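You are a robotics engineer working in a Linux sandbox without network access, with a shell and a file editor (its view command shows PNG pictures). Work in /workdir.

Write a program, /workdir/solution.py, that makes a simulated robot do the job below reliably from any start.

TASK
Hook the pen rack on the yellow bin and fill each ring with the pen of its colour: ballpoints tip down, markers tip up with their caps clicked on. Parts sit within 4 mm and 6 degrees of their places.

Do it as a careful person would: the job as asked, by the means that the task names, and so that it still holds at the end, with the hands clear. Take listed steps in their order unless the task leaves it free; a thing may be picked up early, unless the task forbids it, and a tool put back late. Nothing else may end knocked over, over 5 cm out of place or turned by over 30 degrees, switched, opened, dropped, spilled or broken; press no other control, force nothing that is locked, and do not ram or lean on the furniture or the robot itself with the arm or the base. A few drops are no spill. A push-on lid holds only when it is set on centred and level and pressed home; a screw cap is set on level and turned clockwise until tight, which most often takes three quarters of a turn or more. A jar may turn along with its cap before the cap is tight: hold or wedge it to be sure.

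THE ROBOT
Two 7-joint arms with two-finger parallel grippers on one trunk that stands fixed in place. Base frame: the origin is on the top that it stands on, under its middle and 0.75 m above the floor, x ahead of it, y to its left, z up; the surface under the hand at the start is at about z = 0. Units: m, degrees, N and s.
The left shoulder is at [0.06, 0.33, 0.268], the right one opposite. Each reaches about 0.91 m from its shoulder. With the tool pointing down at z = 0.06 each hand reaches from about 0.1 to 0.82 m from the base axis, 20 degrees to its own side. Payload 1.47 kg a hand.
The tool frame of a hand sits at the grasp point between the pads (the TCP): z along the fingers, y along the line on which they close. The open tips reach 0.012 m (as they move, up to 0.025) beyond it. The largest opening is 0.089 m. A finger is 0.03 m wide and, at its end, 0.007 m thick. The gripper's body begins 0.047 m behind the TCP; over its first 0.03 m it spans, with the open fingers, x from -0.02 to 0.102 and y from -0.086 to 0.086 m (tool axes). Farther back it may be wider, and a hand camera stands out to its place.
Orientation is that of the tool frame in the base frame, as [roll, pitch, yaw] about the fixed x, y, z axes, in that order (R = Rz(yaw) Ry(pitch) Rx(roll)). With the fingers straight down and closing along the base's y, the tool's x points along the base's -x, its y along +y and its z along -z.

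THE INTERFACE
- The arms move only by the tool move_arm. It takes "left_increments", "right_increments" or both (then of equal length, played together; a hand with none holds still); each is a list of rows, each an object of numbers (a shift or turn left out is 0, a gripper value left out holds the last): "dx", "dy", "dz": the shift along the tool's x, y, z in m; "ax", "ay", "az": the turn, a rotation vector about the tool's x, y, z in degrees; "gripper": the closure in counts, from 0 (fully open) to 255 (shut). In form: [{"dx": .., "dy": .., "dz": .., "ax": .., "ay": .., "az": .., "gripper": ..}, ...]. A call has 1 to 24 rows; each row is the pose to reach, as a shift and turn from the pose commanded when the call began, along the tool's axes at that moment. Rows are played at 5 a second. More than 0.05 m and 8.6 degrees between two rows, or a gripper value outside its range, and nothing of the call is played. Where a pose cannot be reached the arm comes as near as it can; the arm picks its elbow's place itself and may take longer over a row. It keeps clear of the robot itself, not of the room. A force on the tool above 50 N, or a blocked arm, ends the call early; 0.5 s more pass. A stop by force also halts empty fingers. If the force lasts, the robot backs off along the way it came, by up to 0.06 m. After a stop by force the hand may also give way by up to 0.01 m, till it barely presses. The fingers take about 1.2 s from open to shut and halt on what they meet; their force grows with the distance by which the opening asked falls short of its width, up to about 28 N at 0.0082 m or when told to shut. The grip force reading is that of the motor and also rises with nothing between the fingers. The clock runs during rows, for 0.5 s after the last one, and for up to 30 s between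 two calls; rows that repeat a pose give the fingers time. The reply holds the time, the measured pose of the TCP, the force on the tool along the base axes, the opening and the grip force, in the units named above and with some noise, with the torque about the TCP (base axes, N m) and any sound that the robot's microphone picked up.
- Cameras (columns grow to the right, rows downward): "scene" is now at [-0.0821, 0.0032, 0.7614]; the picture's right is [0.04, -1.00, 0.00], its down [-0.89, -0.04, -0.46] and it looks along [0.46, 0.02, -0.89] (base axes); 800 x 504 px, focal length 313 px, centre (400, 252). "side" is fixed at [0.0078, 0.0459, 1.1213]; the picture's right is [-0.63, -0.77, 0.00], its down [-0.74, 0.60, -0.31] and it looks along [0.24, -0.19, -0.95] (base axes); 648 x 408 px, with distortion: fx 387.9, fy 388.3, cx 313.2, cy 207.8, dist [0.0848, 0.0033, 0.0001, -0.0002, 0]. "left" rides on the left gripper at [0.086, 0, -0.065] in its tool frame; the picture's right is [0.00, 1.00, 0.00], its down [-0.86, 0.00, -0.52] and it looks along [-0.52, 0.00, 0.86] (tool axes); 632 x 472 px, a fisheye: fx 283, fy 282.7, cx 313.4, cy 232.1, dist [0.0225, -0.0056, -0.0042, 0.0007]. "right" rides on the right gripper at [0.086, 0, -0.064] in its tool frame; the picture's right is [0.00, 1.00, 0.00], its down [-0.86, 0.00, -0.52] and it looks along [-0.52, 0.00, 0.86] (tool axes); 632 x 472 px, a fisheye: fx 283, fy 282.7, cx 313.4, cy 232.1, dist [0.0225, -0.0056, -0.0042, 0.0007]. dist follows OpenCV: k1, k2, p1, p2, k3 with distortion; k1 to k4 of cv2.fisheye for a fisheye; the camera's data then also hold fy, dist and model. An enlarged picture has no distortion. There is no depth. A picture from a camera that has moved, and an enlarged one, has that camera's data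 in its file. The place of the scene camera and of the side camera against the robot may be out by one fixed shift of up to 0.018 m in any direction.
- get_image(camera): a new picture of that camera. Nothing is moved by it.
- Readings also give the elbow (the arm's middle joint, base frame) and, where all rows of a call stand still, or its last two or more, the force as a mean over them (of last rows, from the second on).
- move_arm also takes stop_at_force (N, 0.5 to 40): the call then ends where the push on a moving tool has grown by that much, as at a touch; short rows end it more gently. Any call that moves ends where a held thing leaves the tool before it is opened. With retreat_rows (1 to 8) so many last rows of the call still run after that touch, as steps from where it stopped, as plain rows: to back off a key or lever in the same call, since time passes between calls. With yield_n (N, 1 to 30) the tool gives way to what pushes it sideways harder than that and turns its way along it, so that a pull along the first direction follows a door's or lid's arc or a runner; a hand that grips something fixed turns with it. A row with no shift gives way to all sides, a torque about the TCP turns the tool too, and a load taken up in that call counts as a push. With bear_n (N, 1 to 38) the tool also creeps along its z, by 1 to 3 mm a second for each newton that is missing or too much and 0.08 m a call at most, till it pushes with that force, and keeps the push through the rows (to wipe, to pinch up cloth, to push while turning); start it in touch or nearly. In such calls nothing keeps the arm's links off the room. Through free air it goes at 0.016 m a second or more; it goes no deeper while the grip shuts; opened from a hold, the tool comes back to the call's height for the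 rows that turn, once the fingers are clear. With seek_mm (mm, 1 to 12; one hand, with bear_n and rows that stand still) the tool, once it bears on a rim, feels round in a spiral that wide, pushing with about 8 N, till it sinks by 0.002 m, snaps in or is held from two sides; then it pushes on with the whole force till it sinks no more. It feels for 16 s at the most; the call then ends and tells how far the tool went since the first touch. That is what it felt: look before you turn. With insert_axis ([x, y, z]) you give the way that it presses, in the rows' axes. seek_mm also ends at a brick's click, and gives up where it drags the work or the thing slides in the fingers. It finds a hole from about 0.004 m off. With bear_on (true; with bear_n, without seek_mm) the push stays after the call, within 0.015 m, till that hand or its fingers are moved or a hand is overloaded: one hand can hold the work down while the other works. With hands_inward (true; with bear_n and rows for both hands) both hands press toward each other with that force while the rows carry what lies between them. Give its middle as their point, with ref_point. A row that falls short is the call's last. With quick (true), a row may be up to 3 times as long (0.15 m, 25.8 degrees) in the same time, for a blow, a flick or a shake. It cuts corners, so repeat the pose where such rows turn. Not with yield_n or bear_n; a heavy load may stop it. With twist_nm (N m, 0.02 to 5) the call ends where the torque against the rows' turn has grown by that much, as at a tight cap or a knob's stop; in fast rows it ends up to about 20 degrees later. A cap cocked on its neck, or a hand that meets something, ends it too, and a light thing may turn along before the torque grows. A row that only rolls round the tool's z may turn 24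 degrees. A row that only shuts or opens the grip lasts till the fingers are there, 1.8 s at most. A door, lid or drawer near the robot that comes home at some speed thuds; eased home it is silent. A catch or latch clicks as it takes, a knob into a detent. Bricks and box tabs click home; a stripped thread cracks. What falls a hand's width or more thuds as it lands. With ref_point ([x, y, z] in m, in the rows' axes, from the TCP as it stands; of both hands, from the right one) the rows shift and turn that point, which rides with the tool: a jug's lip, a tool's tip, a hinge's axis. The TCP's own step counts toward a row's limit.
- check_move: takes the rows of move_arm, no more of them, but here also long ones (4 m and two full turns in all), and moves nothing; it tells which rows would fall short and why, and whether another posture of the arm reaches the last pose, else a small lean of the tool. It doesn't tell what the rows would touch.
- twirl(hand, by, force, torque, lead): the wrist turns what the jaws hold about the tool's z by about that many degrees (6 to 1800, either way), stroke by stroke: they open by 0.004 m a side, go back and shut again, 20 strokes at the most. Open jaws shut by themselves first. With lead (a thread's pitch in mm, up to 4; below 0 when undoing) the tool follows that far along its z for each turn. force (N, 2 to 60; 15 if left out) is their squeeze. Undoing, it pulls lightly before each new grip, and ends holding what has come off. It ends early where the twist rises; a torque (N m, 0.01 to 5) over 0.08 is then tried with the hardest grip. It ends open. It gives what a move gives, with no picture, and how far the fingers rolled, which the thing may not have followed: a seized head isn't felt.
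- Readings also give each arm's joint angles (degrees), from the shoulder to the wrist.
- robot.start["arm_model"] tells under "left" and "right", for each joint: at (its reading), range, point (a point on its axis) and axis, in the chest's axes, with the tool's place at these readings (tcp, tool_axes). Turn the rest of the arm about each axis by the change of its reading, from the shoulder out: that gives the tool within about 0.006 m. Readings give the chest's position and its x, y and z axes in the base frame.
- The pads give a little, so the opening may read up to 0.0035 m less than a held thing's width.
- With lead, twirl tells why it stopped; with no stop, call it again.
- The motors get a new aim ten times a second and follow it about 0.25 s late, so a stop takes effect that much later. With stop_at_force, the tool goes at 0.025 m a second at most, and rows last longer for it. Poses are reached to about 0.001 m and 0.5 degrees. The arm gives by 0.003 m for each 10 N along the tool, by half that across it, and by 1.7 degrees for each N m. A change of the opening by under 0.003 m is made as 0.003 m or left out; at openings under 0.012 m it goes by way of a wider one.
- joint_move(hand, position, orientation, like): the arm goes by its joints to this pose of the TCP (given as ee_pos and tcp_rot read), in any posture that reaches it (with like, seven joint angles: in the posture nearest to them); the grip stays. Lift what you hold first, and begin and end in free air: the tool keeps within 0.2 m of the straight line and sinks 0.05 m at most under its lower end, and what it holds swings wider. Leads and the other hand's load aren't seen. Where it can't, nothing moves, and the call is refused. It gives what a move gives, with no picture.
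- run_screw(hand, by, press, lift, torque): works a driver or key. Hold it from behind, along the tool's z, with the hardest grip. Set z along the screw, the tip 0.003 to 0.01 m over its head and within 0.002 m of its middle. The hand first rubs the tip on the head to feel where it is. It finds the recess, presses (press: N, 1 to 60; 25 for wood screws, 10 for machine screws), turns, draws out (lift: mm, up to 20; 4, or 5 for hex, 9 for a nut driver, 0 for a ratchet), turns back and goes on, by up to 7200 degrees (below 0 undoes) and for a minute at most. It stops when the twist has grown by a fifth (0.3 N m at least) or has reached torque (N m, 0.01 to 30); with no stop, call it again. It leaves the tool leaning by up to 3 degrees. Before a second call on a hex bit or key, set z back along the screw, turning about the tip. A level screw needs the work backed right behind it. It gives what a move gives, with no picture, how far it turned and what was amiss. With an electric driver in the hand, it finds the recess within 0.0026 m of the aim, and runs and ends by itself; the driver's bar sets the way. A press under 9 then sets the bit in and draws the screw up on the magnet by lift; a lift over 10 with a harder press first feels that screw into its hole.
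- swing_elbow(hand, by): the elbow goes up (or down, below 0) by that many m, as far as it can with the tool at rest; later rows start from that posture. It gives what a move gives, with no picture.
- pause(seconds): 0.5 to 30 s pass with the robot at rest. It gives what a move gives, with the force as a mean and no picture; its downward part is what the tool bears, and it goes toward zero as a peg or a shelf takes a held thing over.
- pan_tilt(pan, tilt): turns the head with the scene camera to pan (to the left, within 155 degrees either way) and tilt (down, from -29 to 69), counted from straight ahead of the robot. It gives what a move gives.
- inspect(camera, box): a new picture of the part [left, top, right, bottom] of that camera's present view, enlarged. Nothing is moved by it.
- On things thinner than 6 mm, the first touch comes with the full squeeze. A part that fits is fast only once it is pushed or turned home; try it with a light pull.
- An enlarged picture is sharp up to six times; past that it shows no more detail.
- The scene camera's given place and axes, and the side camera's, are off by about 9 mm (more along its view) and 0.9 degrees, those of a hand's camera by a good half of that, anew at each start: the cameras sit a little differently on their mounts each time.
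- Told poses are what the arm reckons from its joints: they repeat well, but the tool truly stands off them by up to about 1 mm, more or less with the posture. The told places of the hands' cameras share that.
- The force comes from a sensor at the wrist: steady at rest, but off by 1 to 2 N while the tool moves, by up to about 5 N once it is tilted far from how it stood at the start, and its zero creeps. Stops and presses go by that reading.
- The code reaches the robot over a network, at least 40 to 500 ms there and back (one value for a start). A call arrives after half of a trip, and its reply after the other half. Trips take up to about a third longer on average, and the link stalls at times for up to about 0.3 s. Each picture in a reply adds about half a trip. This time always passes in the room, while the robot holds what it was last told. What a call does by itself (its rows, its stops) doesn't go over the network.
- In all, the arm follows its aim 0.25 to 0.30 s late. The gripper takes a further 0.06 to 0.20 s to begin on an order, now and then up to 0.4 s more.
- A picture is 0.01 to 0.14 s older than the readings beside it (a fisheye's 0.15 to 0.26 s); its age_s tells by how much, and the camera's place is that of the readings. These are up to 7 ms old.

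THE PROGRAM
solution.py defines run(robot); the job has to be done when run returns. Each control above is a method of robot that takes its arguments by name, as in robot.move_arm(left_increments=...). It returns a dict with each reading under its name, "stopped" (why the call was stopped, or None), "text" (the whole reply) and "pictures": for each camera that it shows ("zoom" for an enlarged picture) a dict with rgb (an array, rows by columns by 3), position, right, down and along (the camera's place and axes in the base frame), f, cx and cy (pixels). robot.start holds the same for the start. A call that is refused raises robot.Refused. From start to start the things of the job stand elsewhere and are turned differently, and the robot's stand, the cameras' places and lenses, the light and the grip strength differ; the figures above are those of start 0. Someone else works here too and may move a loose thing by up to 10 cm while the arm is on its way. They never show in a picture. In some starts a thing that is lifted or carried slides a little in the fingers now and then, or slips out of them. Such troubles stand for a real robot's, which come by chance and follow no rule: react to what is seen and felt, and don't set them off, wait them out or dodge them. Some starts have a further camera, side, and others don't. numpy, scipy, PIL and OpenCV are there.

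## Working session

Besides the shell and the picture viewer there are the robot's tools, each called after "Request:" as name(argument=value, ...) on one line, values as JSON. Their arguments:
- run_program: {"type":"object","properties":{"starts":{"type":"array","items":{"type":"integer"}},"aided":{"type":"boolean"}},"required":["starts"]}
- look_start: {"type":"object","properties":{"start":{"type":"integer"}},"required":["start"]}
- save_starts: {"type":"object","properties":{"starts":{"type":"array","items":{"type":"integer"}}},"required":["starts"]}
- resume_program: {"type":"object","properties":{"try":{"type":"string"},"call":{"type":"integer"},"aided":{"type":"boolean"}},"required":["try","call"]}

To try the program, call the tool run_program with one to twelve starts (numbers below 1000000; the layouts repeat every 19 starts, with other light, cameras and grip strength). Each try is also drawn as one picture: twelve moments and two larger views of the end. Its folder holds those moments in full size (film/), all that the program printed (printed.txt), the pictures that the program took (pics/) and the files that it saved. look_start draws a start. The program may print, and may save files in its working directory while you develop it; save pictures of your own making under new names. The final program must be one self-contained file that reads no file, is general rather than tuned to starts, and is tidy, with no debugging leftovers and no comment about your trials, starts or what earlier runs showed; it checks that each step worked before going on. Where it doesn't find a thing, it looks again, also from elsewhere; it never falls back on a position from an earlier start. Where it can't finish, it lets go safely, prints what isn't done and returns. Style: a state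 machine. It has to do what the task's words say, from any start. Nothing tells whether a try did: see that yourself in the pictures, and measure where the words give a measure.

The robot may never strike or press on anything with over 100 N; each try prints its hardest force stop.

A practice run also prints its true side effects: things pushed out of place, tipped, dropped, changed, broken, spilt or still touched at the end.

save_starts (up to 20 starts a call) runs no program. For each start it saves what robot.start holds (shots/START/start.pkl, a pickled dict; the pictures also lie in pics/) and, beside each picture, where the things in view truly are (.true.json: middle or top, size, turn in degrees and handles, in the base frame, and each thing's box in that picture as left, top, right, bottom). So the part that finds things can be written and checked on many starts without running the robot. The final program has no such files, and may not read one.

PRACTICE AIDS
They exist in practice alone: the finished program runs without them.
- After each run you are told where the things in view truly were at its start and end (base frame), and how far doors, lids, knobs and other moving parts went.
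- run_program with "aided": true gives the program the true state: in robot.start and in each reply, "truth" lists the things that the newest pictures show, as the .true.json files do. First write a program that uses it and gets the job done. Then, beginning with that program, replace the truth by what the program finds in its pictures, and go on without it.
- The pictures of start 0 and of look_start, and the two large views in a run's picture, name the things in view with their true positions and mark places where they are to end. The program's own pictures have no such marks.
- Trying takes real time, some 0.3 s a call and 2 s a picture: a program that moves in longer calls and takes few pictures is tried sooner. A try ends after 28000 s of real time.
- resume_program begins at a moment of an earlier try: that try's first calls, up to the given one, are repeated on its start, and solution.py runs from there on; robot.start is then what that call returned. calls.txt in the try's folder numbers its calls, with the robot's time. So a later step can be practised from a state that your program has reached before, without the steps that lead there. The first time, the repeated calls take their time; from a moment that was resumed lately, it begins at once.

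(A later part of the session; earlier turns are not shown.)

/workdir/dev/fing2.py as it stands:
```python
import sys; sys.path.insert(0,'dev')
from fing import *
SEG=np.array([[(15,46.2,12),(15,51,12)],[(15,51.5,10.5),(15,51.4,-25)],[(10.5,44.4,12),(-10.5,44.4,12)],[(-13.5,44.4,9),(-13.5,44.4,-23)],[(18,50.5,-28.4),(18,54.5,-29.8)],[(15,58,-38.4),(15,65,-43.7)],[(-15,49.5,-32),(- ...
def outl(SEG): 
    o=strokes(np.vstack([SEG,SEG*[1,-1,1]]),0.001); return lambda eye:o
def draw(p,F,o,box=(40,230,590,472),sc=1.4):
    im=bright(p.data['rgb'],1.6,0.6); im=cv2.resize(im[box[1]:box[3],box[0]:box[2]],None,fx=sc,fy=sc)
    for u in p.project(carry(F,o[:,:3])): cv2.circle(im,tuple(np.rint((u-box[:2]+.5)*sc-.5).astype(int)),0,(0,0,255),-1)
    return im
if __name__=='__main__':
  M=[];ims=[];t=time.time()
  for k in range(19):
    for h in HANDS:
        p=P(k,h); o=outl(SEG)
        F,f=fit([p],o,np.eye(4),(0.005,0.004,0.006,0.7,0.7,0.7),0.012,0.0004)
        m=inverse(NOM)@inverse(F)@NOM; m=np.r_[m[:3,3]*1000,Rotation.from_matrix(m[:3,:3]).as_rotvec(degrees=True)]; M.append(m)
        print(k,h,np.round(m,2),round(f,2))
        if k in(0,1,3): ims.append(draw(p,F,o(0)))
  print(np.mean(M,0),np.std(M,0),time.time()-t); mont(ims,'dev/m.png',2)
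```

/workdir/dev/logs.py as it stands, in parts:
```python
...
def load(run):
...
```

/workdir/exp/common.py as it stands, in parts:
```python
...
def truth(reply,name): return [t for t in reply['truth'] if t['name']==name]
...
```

```bash
cd /workdir; cat exp/e1.py exp/e2.py exp/e3.py exp/e4.py; cat dev/t7.py dev/t8.py dev/t6.py dev/t5.py dev/logs.py dev/mont.py dev/cam.py; ls runs shots
```

```text
def run(robot):
    b=Body(robot); P=Planner(b); s=robot.start
    t=truth(s,'pen rack')[0]; RK=level_pose(*t['centre'][:2],0.05,t['yaw'])@pose([0.0095,0,0])
    BN=level_pose(0.381,-0.086,0,-89); P.seen_around=BN[:3,3]
    P.solids={'bin':bin_solids(BN),'rack':rack_solids(RK),'leaflet':[box(level_pose(0.682,-0.213,0,-99),(-0.21,-0.1,0),(0.21,0.1,0.265))]}
    pl=best(P,'right',[[pose([0.06+0.1,-0.33-0.39,0.36],fingers_down(y))] for y in(0,90,180,270)],gripper_balls(0.088)); P.travel('right',pl.posture)
    for c in (60,120,160,190,210,230,0):
        b.play('right',[{'gripper':c}]*2); print(c,b.opening('right'),b.reading['time'])
    h='left'
    grips=[pose([0,0,0.031],fingers_down(y)) for y in(90,-90)]
    pl=best(P,h,[[shifted(RK@g,UP*0.1),RK@g] for g in grips],gripper_balls(0.03),('rack',)); P.travel(h,pl.posture); G=grips[pl.choice]
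    b.go(h,RK@G,opening=0.03,stop_at_force=8); short(b,h,'down'); b.set_opening(h,0); short(b,h,'shut')
    b.rise(h,0.15); short(b,h,'lifted'); del P.solids['rack']
    P.loads[h]=np.c_[carry(inverse(G),[(u,v,-0.025) for u in(-0.045,-0.01,0.025) for v in(-0.06,-0.02,0.02,0.06)]),np.full(12,0.035)]
    SEAT=BN@pose([-0.0545,0,0.113])
    pl=best(P,h,[[SEAT@pose([0.008,0,0.085])@G,SEAT@G]],gripper_balls(0.008)); P.travel(h,pl.posture)
    b.go(h,SEAT@pose([0.008,0,0.06])@G,rest=2); short(b,h,'over'); snap(b,h,'over',(100,20,530,450))
    b.glide(h,SEAT@pose([0.008,0,0.012])@G,stop_at_force=5,stride=0.005,rest=2); short(b,h,'lowered');  snap(b,h,'lowered',(100,20,530,450))
    for du in (0.004,0.002,0.0,-0.002,-0.004):
        b.glide(h,SEAT@pose([du,0,0.012])@G,rest=3); short(b,h,f'back {du}')
    r=snap(b,h,'back',(100,20,530,450)); print(truth(r,'parts bin'),truth(r,'pen rack'))
    T=b.pose(h)@pose([0,0,0]); b.glide(h,shifted(T,heading(-89)*0.0007),rest=1)
    b.glide(h,shifted(b.pose(h),-UP*0.018),stop_at_force=5,stride=0.003,rest=2); short(b,h,'seated')
    b.set_opening(h,0.02); P.loads[h]=NO_BALLS; b.rise(h,0.08,rest=2); r=snap(b,h,'after',(150,20,480,350)); print(truth(r,'parts bin'),truth(r,'pen rack'))
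    snap(b,'scene','after',(400,130,560,280))
ROLL=4
def run(robot):
    print('model' , 'arm_model' in robot.start, list(robot.start.keys())[:8])
    getmodel(robot)
    b=Body(robot); P=Planner(b); s=robot.start
    BN=level_pose(0.381,-0.083,0,-89); P.seen_around=BN[:3,3]; RK=level_pose(0.38,-0.018,0.114,-89)@pose([0.0095,0,0])
    P.solids={'bin':bin_solids(BN),'rack':rack_solids(RK),'leaflet':[box(level_pose(0.682,-0.213,0,-99),(-0.21,-0.1,0),(0.21,0.1,0.265))]}
    h='left'
    PEN=level_pose(0.251,0.098,0.0085,-76)@pose([-0.068,0,0]); G=pen_grip(0.0085,0.072,0,0.017,roll=ROLL,gapz=0.0018); T=PEN@G
    pl=best(P,h,[[shifted(T,UP*0.13),T]],gripper_balls(0.032)); P.travel(h,pl.posture); print(err(b,h))
    b.go(h,shifted(T,UP*0.02),opening=0.032,rest=2); print(err(b,h))
    b.glide(h,shifted(T,UP*-0.008),stop_at_force=3,stride=0.002,rest=2); short(b,h,'touch'); print('tip z',b.pose(h)[2,3]-T[2,3]+0.0008)
    b.go(h,T,rest=2); print(err(b,h)); short(b,h,'at grasp')
    b.set_opening(h,0); short(b,h,'shut'); print(err(b,h)); snap(b,h,'grasp',(130,60,500,430)); TG=b.pose(h)
    b.rise(h,0.13); P.loads[h]=pen_balls(G,0.009,0.144)
    hole=carry(RK,[-0.030,-0.0525,0]); print(hole, carry(RK,[-0.030,0.0525,0]))
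    azs=list(range(60,130,15))
    pl=best(P,h,[[standing(hole+UP*0.05,a)@G,standing(hole+UP*0.002,a)@G] for a in azs],P.carried(h)); P.travel(h,pl.posture); az=azs[pl.choice]; print(az,err(b,h))
    b.go(h,standing(hole+UP*0.008,az)@G,rest=2); print(err(b,h)); r=snap(b,h,'over',(130,60,500,430)); print(truth(r,'permanent marker'))
    r=snap(b,'scene','over',(400,100,530,230)); print(truth(r,'permanent marker'))
    for off in [(0,0),(0.0015,0),(0.003,0),(-0.003,0),(0,0.0015),(0,0.003),(0,-0.003),(0,0)]:
        o=hole+heading(az)*off[0]+heading(az+90)*off[1]
        b.go(h,standing(o+UP*0.006,az)@G,rest=2); e=err(b,h); f0=b.force(h)
        b.glide(h,standing(o-UP*0.033,az)@G,stop_at_force=4,stride=0.003,rest=2)
        d=(b.pose(h)@inverse(G))[:3,3]-hole
        print(off,e,'depth',np.round(d*1000,1),'F',np.round(b.force(h)-f0,1),bool(b.reading['stopped']),b.reading['time'],[(t['name'],t['centre'],t.get('tilt')) for t in b.reading['truth'] if t['name'] in('permanent marker','pen rack','parts bin')])
        b.glide(h,shifted(b.aims[h],UP*(0.006-d[2])))
    b.glide(h,standing(hole-UP*0.05,az)@G,stop_at_force=4,stride=0.003,rest=2); print('bottom',np.round(((b.pose(h)@inverse(G))[:3,3]-hole)*1000,1))
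    b.rise(h,0.002); b.set_opening(h,0.024); b.glide(h,shifted(b.aims[h],heading(az)*0.06),rest=2); r=snap(b,h,'after',(130,60,500,430));print(truth(r,'permanent marker'))
    b.glide(h,shifted(b.aims[h],heading(az)*0.06-UP*0.04),rest=2); r=snap(b,h,'after2',(130,60,500,430))
def run(robot):
    b=Body(robot); P=Planner(b); s=robot.start
    BN=level_pose(0.381,-0.083,0,-89); P.seen_around=BN[:3,3]; RK=level_pose(0.38,-0.018,0.114,-89)@pose([0.0095,0,0])
    h='left'; az=60
    G=pen_grip(0.0085,0.072,0,0.017,roll=4,gapz=0.0018)
    hole=carry(RK,[-0.030,-0.0525,0])+[0.0002,0.001,0]
    def rep(tag):
        d=(b.pose(h)@inverse(G))[:3,3]-hole
        print(tag,'d',np.round(d*1000,1),'F',b.force(h),b.reading['time'],[(t['name'][:4],t['centre'],t.get('yaw'),t.get('tilt')) for t in b.reading['truth'] if t['name'] in('permanent marker','pen rack','parts bin')])
    for off,bear,seek in [((0.002,0),3,4),((0,0.002),3,4),((-0.002,-0.002),3,4),((0.0,-0.0015),6,3),((0.003,0.002),2,5)]:
        o=hole+heading(az)*off[0]+heading(az+90)*off[1]
        b.go(h,standing(o+UP*0.004,az)@G,rest=2)
        b.glide(h,standing(o-UP*0.01,az)@G,stop_at_force=2,stride=0.002); rep(f'touch {off}')
        r=b.play(h,[{}]*2,bear_n=bear,seek_mm=seek,insert_axis=[-1,0,0]); rep('seek'); print('   ',r['stopped'],'|',[l for l in r['text'].split('\n') if not any(l.startswith(k) for k in('time','left','right','chest','head pan'))])
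        b.aims[h]=b.pose(h); d=(b.pose(h)@inverse(G))[:3,3]-hole
        b.glide(h,shifted(b.aims[h],UP*(0.006-d[2])),rest=2); rep('out')
    snap(b,h,'over',(230,250,400,420))
def run(robot):
    robot=Logged(robot); b=Body(robot); P=Planner(b); E=Eyes(b); s=robot.start
    for h in HANDS: print('cal',E.calibrate(h,s['pictures'][h]))
    tr={t['name']:t for t in s['truth']}
    c=np.array(tr['parts bin']['centre']) if 'parts bin' in tr else 0.42*heading(s['head pan, tilt'][0])
    c[2]=0
    def park(h):
        sh=b.chains[h].shoulder; side=1 if h=='left' else -1
        az=side*np.clip((side*bearing(sh-c))%360,70,160)
        pl=P.plans(h,[[pose(sh*[1,1,0]+0.42*heading(az)+UP*0.36,fingers_down(az+y))] for y in(0,90,180,270)],gripper_balls(0.088))
        P.travel(h,pl[0].posture); P.parked[h]=b.posture(h)
    near=min(HANDS,key=lambda h:np.linalg.norm(b.chains[h].shoulder-c)); far=HANDS[near=='left']
    park(far)
    out=bearing(c); mid=c-0.13*heading(out)+UP*0.35
    poses=[pose(mid+heading(out+90)*d,fingers_down(out+180,15)) for d in(-0.15,-0.05,0.05,0.15)]
    pl=P.plans(near,[poses,poses[::-1]],gripper_balls(0.088)); print(near,[(round(p.cost,2),p.choice) for p in pl])
    if pl:
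        P.travel(near,pl[0].posture)
        for T in [poses,poses[::-1]][pl[0].choice]:
            b.glide(near,T); E.look(near)
    park(near)
    E.look('scene')
    for d in(-0.22,0.22):
        m=c-0.05*heading(out)+heading(out+90)*(d+0.08)
        E.look('scene',np.array([m+0.3*heading(out+a) for a in(0,90,180,270)]))
    print(b.reading['time'])
import sys; sys.path.insert(0,'dev')
from lib import *
TH=make_things()
def mid(t,F): return carry(F,(getattr(t,'length',0)/2,0,0))
def truepose(n,k):
    x,y,a=TRUTH[k%19][n]; return level_pose(x,y,0,a)@TH[n].patterns[0].rest
def check(pics,tag):
    S={n:[] for n in TH}; t=time.time()
    for p in pics:
        m=paint_maps(p)
        for n,th in TH.items(): S[n]+=[(s,p.cam) for s in search(p,m,th)]
    out=[]
    for n,l in S.items():
        T=truepose(n,pics[0].k); l.sort(key=lambda s:-s[0].worth); ok=[np.linalg.norm((mid(TH[n],s.pose)-mid(TH[n],T))[:2])<0.04 for s,_ in l]
        g=[s for (s,c),o in zip(l,ok) if o]; b=[s for (s,c),o in zip(l,ok) if not o]
        flip='' if not g or g[0].pose[:3,0]@T[:3,0]>0.9 else 'F'
        out.append(f"{n[:3]+n[-3:]*('cap' in n)}:{g[0].worth if g else 0:.2f}{flip}/{b[0].worth if b else 0:.2f}{'' if ok and ok[0] else '!!'}")
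    print(tag,' '.join(out),round(time.time()-t,1))
if __name__=='__main__':
    for r in('013_start5','013_start17','013_start100','013_start102'):
        P=run_pictures(r); check(P[:4],r[4:]+' hand'); check(P[4:5],r[4:]+' scn '); check(P[5:],r[4:]+' zoom')
import sys; sys.path.insert(0,'dev')
from t7 import *
ims=[];lab=[]
P=[p for r in('013_start5','013_start17','013_start102') for i,p in enumerate(run_pictures(r)) if i in(1,3,5,6)]
R={n:[] for n in TH}
for p in P:
    m=paint_maps(p)
    for n,th in TH.items():
        T=truepose(n,p.k)
        for s in search(p,m,th):
            if np.linalg.norm((mid(th,s.pose)-mid(th,T))[:2])>0.04: R[n].append((s.worth,s.match,p,s.pose))
for n in('black','orange','purple','orange cap','purple cap','red','white','clear'):
    l=sorted(R[n],key=lambda s:-s[0]); keep=[]
    for s in l:
        if all(s[2].k!=o[2].k or np.linalg.norm(s[3][:3,3]-o[3][:3,3])>0.03 for o in keep): keep.append(s)
    for w,mt,p,F in (keep+keep)[:8]:
        ax=F[:3,0] if abs(F[2,0])<0.5 else F[:3,2]
        ims.append(crop(p,level_pose(*F[:2,3],0.01,bearing(ax)),(-0.04,0.16),(-0.05,0.05),0.0011)); lab.append(f'{n[:3]} {w:.2f} {mt:.2f}')
mont(ims,'dev/m.png',8,1,lab)
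import sys; sys.path.insert(0,'dev')
from lib import *
pics=[p for r in('013_start5','013_start17','013_start102') for p in run_pictures(r)]
ims=[]
for p in [pics[i] for i in (2,3,8,14,16,17)]:
    x,y,a=TRUTH[p.k%19]['bin']; F=level_pose(x,y,0.11,a)
    im=crop(p,F,(-0.15,0.15),(-0.11,0.11),0.0006,1.25)
    def px(u,v): return int((u+0.15)/0.0006),int((0.11-v)/0.0006)
    for u in np.arange(-0.119,0.12,0.017):
        for v in(-0.081,0.081): cv2.circle(im,px(u,v),1,(0,0,255),-1)
    for v in np.arange(-0.081,0.082,0.018): cv2.circle(im,px(-0.119,v),1,(0,0,255),-1); cv2.circle(im,px(0.119,v),1,(0,0,255),-1)
    ims.append(im); print(np.round(carry(inverse(F),p.eye),3))
mont(ims,'dev/m.png',3,1,['']*6)
import sys; sys.path.insert(0,'dev')
from lib import *
pics=[p for r in('013_start5','013_start17','013_start100','013_start102') for p in run_pictures(r) if p.cam!='scene']
pics+=[p for k in sorted(map(int,os.listdir('shots'))) for p in start_pictures(k,HANDS)]
parts=[('black',0.009,'body',(0.07,0.135)),('black',0.009,'label',(0.025,0.055)),('black',0.009,'plug',(0.004,0.014)),('teal',0.009,'body',(0.005,0.028)),('teal',0.009,'cap',(0.11,0.138)),('teal',0.009,'band',(0.087,0.097)),('orange',0.009,'body',(0.005,0.028)),('orange',0.009,'text',(0.035,0.065)),('orange',0.009,'band',(0.087,0.11)),('purple',0.009,'body',(0.005,0.028)),('purple',0.009,'text',(0.035,0.065)),('purple',0.009,'band',(0.087,0.11)),
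('red',0.005,'grip',(0.02,0.046)),('red',0.005,'barrel',(0.095,0.125)),('red',0.005,'text',(0.07,0.085)),('blue',0.005,'grip',(0.02,0.046)),('blue',0.005,'barrel',(0.095,0.125)),('blue',0.005,'text',(0.07,0.085)),('white',0.005,'grip',(0.02,0.06)),('white',0.005,'button',(0.133,0.136)),('clear',0.005,'grip',(0.02,0.046)),('clear',0.005,'barrel',(0.055,0.125))]
def desc(c):
    r,g,b=np.moveaxis(c,-1,0); x=r-(g+b)/2; y=(g-b)*0.866; return np.degrees(np.arctan2(y,x)),np.hypot(x,y),c.mean(-1)
def rep(tag,V,B):
    h,s,l=desc(np.array(V)); h=(h-np.median(h)+180)%360-180+np.median(h); q=lambda v,d:np.round(np.percentile(v,[3,50,97]),d).tolist()
    print(f'{tag:16s}{len(V):4d} hue',q(h,0),'sat',q(s,2),'L',q(l,2),'contrast',q(l-np.array(B).mean(-1),2))
for n,z,tag,xr in parts:
    V=[];B=[]
    for p in pics:
        x,y,a=TRUTH[p.k%19][n]; F=level_pose(x,y,z,a); X=carry(F,np.linspace((xr[0],0,0),(xr[1],0,0),8))
        px=p.project(X)
        if not p.shows(X).all() or np.linalg.norm(X[0]-p.eye)>0.5 or np.linalg.norm(px-p.centre,axis=1).max()>290: continue
        V.append(np.median(p.sample(X[None])[0],0)); B.append(np.median(p.sample(np.vstack([X+0.02*F[:3,1],X-0.02*F[:3,1]])[None])[0],0))
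    rep(n+' '+tag,V,B)
    if (n,tag) in(('red','grip'),('white','grip')): rep('  table',B,B)
for n in('orange cap','purple cap'):
    V=[];B=[]
    for p in pics:
        x,y,a=TRUTH[p.k%19][n]; X=np.array([[x,y,0.038]])
        if not p.shows(X).all() or np.linalg.norm(X[0]-p.eye)>0.42: continue
        V.append(p.sample(X[None])[0,0]); B.append(V[-1])
    rep(n,V,B)
for u,r,names in((-0.03,0.0125,'black orange purple teal'),(0.03,0.0094,'red white blue clear')):
  for v,n in zip(np.array([-1.5,-.5,.5,1.5])*0.035,names.split()):
    V=[];B=[]
    for p in pics:
        x,y,a=TRUTH[p.k%19]['rack']; F=level_pose(x,y,0.046,a); X=carry(F,[(u,v,0)+r*heading(t) for t in range(0,360,45)])
        if not p.shows(X).all() or np.linalg.norm(X[0]-p.eye)>0.42: continue
        V.append(np.median(p.sample(X[None])[0],0)); B.append(np.median(p.sample(carry(F,[(0,0.05,0),(0,-0.05,0),(-0.056,0,0)])[None])[0],0))
    rep('ring '+n,V,B)
rep('plate',B,B)
V=[]
for p in pics:
    x,y,a=TRUTH[p.k%19]['bin']; X=carry(level_pose(x,y,0.08,a),[(0.0,0,0),(-0.05,0.04,0),(0.05,-0.04,0)])
    if p.shows(X).all(): V+=list(p.sample(X[None])[0])
rep('bin',V,V)
import pickle,cv2,numpy as np,glob
def load(run):
    run=run if '/' in run else 'runs/'+run
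    out=[]; f=open(run+'/log.pkl','rb')
    while True:
        try: n,a,r=pickle.load(f)
        except EOFError: return out
        for p in r.get('pictures',{}).values(): p['rgb']=cv2.imdecode(p['rgb'],cv2.IMREAD_COLOR)
        out.append((n,a,r))
import sys, cv2, numpy as np
def mont(files, out, cols=2, scale=1.0, labels=None):
    ims=[cv2.imread(f) if isinstance(f,str) else f for f in files]
    ims=[cv2.resize(i,None,fx=scale,fy=scale,interpolation=cv2.INTER_AREA if scale<1 else cv2.INTER_CUBIC) for i in ims]
    h=max(i.shape[0] for i in ims); w=max(i.shape[1] for i in ims)
    rows=(len(ims)+cols-1)//cols
    M=np.zeros((rows*h,cols*w,3),np.uint8)
    for k,i in enumerate(ims):
        r,c=divmod(k,cols)
        M[r*h:r*h+i.shape[0],c*w:c*w+i.shape[1]]=i
        lab=labels[k] if labels else (files[k].split('/')[-1] if isinstance(files[k],str) else '')
        cv2.putText(M,str(lab),(c*w+4,r*h+16),cv2.FONT_HERSHEY_SIMPLEX,0.5,(0,255,255),1)
    cv2.imwrite(out,M)
if __name__=='__main__':
    mont(sys.argv[4:],sys.argv[1],int(sys.argv[2]),float(sys.argv[3]))
import numpy as np, cv2, pickle
def proj(p,X):
    X=np.asarray(X,float); R=np.array([p['right'],p['down'],p['along']]); c=(X-p['position'])@R.T
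    x,y,z=c[...,0],c[...,1],c[...,2]
    if p.get('model')=='fisheye':
        r=np.hypot(x,y)+1e-12; th=np.arctan2(r,z); k=p['dist']; t2=th*th
        d=th*(1+t2*(k[0]+t2*(k[1]+t2*(k[2]+t2*k[3]))))
        return np.stack([p['f']*d*x/r+p['cx'],p['fy']*d*y/r+p['cy']],-1)
    z=np.maximum(z,1e-4)
    return np.stack([p['f']*x/z+p['cx'],p['f']*y/z+p['cy']],-1)
def ray(p,uv):
    uv=np.asarray(uv,float); x=(uv[...,0]-p['cx'])/p['f']; y=(uv[...,1]-p['cy'])/p.get('fy',p['f'])
    if p.get('model')=='fisheye':
        d=np.hypot(x,y)+1e-12; th=d.copy(); k=p['dist']
        for _ in range(8):
            t2=th*th; th=d/(1+t2*(k[0]+t2*(k[1]+t2*(k[2]+t2*k[3]))))
        c=np.stack([np.sin(th)*x/d,np.sin(th)*y/d,np.cos(th)],-1)
    else:
        c=np.stack([x,y,np.ones_like(x)],-1); c/=np.linalg.norm(c,axis=-1,keepdims=True)
    return c@np.array([p['right'],p['down'],p['along']])
def onz(p,uv,z):
    d=ray(p,uv); return p['position']+d*((z-p['position'][2])/d[...,2])[...,None]
def rect(p,o,ex,ey,w,h,res,gain=1.0,grid=0.01):
    "plane through o; image x along ex, image y along ey"
    u=(np.arange(w)-w/2)*res; v=(np.arange(h)-h/2)*res
    X=np.asarray(o)+u[None,:,None]*np.asarray(ex)+v[:,None,None]*np.asarray(ey)
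    m=proj(p,X).astype(np.float32); im=cv2.remap(p['rgb'],m[...,0],m[...,1],cv2.INTER_CUBIC)[:,:,::-1]
    im=(255*np.clip(im/255.*gain,0,1)**0.7).astype(np.uint8).copy()
    if grid:
        n=int(max(w,h)*res/2/grid)+1
        for i in range(-n,n+1):
            for j in range(-n,n+1):
                cv2.circle(im,(int(round(w/2+i*grid/res)),int(round(h/2+j*grid/res))),2 if (i%5==0 and j%5==0) else 1,(0,255,0) if i or j else (0,0,255),-1)
    return im
def bright(rgb,gain=1.3,g=0.7): return (255*np.clip(rgb[:,:,::-1]/255.*gain,0,1)**g).astype(np.uint8).copy()
runs:
002_start1
003_start18
004_start1
005_start1
006_start1
007_start1
008_start1
009_start1
010_start1
013_start100
013_start102
013_start17
013_start5

shots:
0
1
10
100
101
102
103
104
105
106
107
108
109
11
110
111
112
113
114
115
116
117
118
119
12
120
121
122
123
124
125
126
127
128
129
13
130
131
132
133
134
135
136
137
138
139
14
15
16
17
18
2
3
4
5
6
7
8
9
```

View /workdir/start0/pics/000_scene.png

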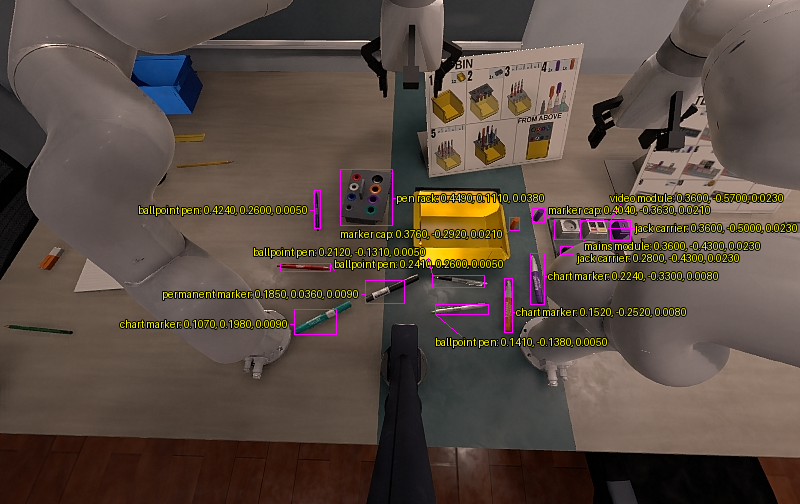

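View /workdir/start0/pics/000_left.png

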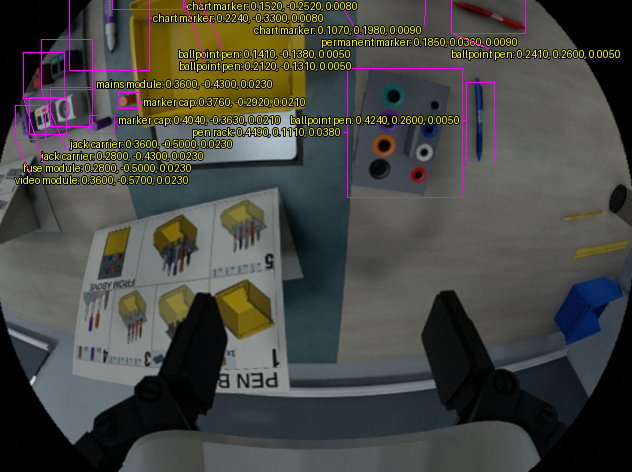

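```bash
cd /workdir; cat dev/t3.py dev/t4.py | head -60; grep -l SIFT dev/*.py exp/*.py; python3 - <<'E'
import pickle
T=pickle.load(open('dev/truth.pkl','rb'))
for k in (0,5,17): print(k,{n:[round(float(x),3) for x in v] for n,v in T[k].items()})
E
python3 - <<'E'
import sys; sys.path.insert(0,'/workdir/dev')
import os; os.chdir('/workdir')
from logs import load
L=load('013_start100')
for n,a,r in L[:12]: print(n,list(a)[:3],r.get('time'))
print(L[1][2]['text']); print([k for k in L[1][2]])
print(L[0][2]['truth'][0])
E
```

```text
import sys; sys.path.insert(0,'dev')
from fing2 import *
S,M,ks=pickle.load(open('dev/fing.pkl','rb')); S=S.reshape(-1,2,3)
p=P(1,'left'); F,f=fit([p],outl(S),np.eye(4),(0.004,0.004,0.007,0.35,0.35,0.35),0.014,0.0003); MOUNT=inverse(F)@NOM
m=inverse(NOM)@MOUNT; print(np.round(m[:3,3]*1000,2),np.round(Rotation.from_matrix(m[:3,:3]).as_rotvec(degrees=True),2),f)
def circle(c,r,n):
    a=np.linspace(0,2*np.pi,n,endpoint=False); return np.c_[c[0]+r*np.cos(a),c[1]+r*np.sin(a),np.full(n,c[2]),-np.sin(a),np.cos(a),0*a]
O=np.vstack([circle((u,v,0),r,24) for u,rs in((-0.03,(0.0158,0.0091)),(0.03,(0.0128,0.006))) for v in np.array([-1.5,-.5,.5,1.5])*0.035 for r in rs])
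L=pickle.load(open('runs/006_start1/log.pkl','rb'))
for l in L[:6]:
    s=l['read']; T=pose(s['left_ee_pos'],turn('xyz',s['left_tcp_rot'])); q=Picture(l['pics'][-1],T@MOUNT)
    for d in((0.005,0.005,0.005,0,0,3),(0.005,0.005,0.005,1,1,3)):
        F,f=fit([q],lambda e:O,level_pose(0.486,0.148,0.046,98),d,0.008,0.0002)
        print(np.round(F[:3,3]*1000,2),np.round(Rotation.from_matrix(F[:3,:3]).as_euler('xyz',degrees=True),2),round(f,2),end='  ')
    print(np.round(q.eye,2))
print(np.array([0.487,0.139])+0.0095*heading(98)[:2])
import sys; sys.path.insert(0,'dev')
from lib import *
pics=[p for r in('013_start5','013_start17','013_start100','013_start102') for p in run_pictures(r)]
pics+=[p for k in(0,3,7,110,121,133) for p in start_pictures(k)]
ims=[]
for n in('black','teal','orange','purple','red','blue','white','clear'):
    row=[]
    for p in pics:
        if n not in TRUTH[p.k%19]: continue
        x,y,a=TRUTH[p.k%19][n]; F=level_pose(x,y,0.006,a)
        if p.shows(carry(F,[(0,0,0),(.07,0,0),(.14,0,0)])).all(): row.append(crop(p,F,(-0.02,0.16),(-0.03,0.03),0.00085))
    row=row[::max(1,len(row)//14)][:14]; row+=[row[0]*0]*(14-len(row)); ims+=row
mont(ims,'dev/m.png',7,1,['']*len(ims))
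0 {'bin': [0.331, -0.136, -89.0], 'rack': [0.45, 0.121, 84.0], 'black': [0.155, 0.097, -64.0], 'teal': [0.073, 0.257, -60.0], 'orange': [0.085, -0.241, -9.0], 'purple': [0.156, -0.33, 0.0], 'red': [0.24, 0.195, 89.0], 'blue': [0.488, 0.274, -168.0], 'white': [0.152, -0.202, 100.0], 'clear': [0.22, -0.067, -97.0], 'orange cap': [0.376, -0.292, 0.0], 'purple cap': [0.404, -0.363, 0.0]}
5 {'bin': [0.381, 0.314, -89.0], 'rack': [0.519, 0.529, -84.0], 'black': [0.227, 0.567, -74.0], 'teal': [0.124, 0.717, -104.0], 'orange': [0.122, 0.211, -10.0], 'purple': [0.138, 0.09, -1.0], 'red': [0.253, 0.632, 64.0], 'blue': [0.5, 0.685, 169.0], 'white': [0.216, 0.274, 94.0], 'clear': [0.261, 0.374, -97.0], 'orange cap': [0.361, 0.154, 0.0], 'purple cap': [0.422, 0.095, 0.0]}
17 {'bin': [0.542, -0.286, -44.0], 'rack': [0.441, -0.032, 145.0], 'black': [0.255, -0.222, -30.0], 'teal': [0.073, -0.184, -45.0], 'orange': [0.474, -0.575, 56.0], 'purple': [0.535, -0.604, 43.0], 'red': [0.273, -0.142, 136.0], 'blue': [0.353, 0.028, -126.0], 'white': [0.453, -0.463, 141.0], 'clear': [0.408, -0.334, -47.0], 'orange cap': [0.731, -0.387, 0.0], 'purple cap': [0.71, -0.347, 0.0]}
start [] 0.0
joint_move ['hand', 'position', 'like'] 3.1
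joint_move ['hand', 'position', 'like'] 6.2
joint_move ['hand', 'position', 'like'] 8.4
joint_move ['hand', 'position', 'like'] 10.4
joint_move ['hand', 'position', 'like'] 12.3
move_arm ['left_increments'] 13.2
pause ['seconds'] 14.2
get_image ['camera'] None
move_arm ['left_increments'] 15.9
pause ['seconds'] 17.0
get_image ['camera'] None
time: 3.1
left_ee_pos: [0.0686, 0.7305, 0.376]
left_tcp_rot: [180.0, 0.0, -180.0]
left_contact_force: [0.0, 0.1, 0.1]
left_moment: [-0.01, 0.0, 0.0]
left_gripper_width: 0.0887
left_grip_force: 0.2
left_joint angles: [-87.3, -14.4, -1.3, 107.6, -0.3, 86.8, 91.5]
left_elbow: [0.0579, 0.3081, 0.5649]
right_ee_pos: [0.463, -0.5637, 0.2855]
right_tcp_rot: [-170.5, -0.8, 80.7]
right_contact_force: [-0.2, -0.2, 0.2]
right_moment: [0.02, -0.04, 0.0]
right_gripper_width: 0.0887
right_grip_force: 0.0
right_joint angles: [25.0, 9.5, -58.3, 99.7, 4.9, 84.4, -115.2]
right_elbow: [0.147, -0.3392, 0.553]
chest position: [-0.0001, -0.0001, 0.268]
chest axes: [[1.0, 0.0, 0.0], [0.0, 1.0, 0.0], [0.0, 0.0, 1.0]]
head pan, tilt: [49.3, 61.9]
['stopped', 'text', 'time', 'left_ee_pos', 'left_tcp_rot', 'left_contact_force', 'left_moment', 'left_gripper_width', 'left_grip_force', 'left_joint angles', 'left_elbow', 'right_ee_pos', 'right_tcp_rot', 'right_contact_force', 'right_moment', 'right_gripper_width', 'right_grip_force', 'right_joint angles', 'right_elbow', 'chest position', 'chest axes', 'head pan, tilt', 'truth', 'pictures']
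{'name': 'pen rack', 'centre': [0.518, 0.539, 0.038], 'size': [0.117, 0.166, 0.076], 'yaw': -84.0, 'tilt': 0, 'foot_top_z': [0.0, 0.076]}
```

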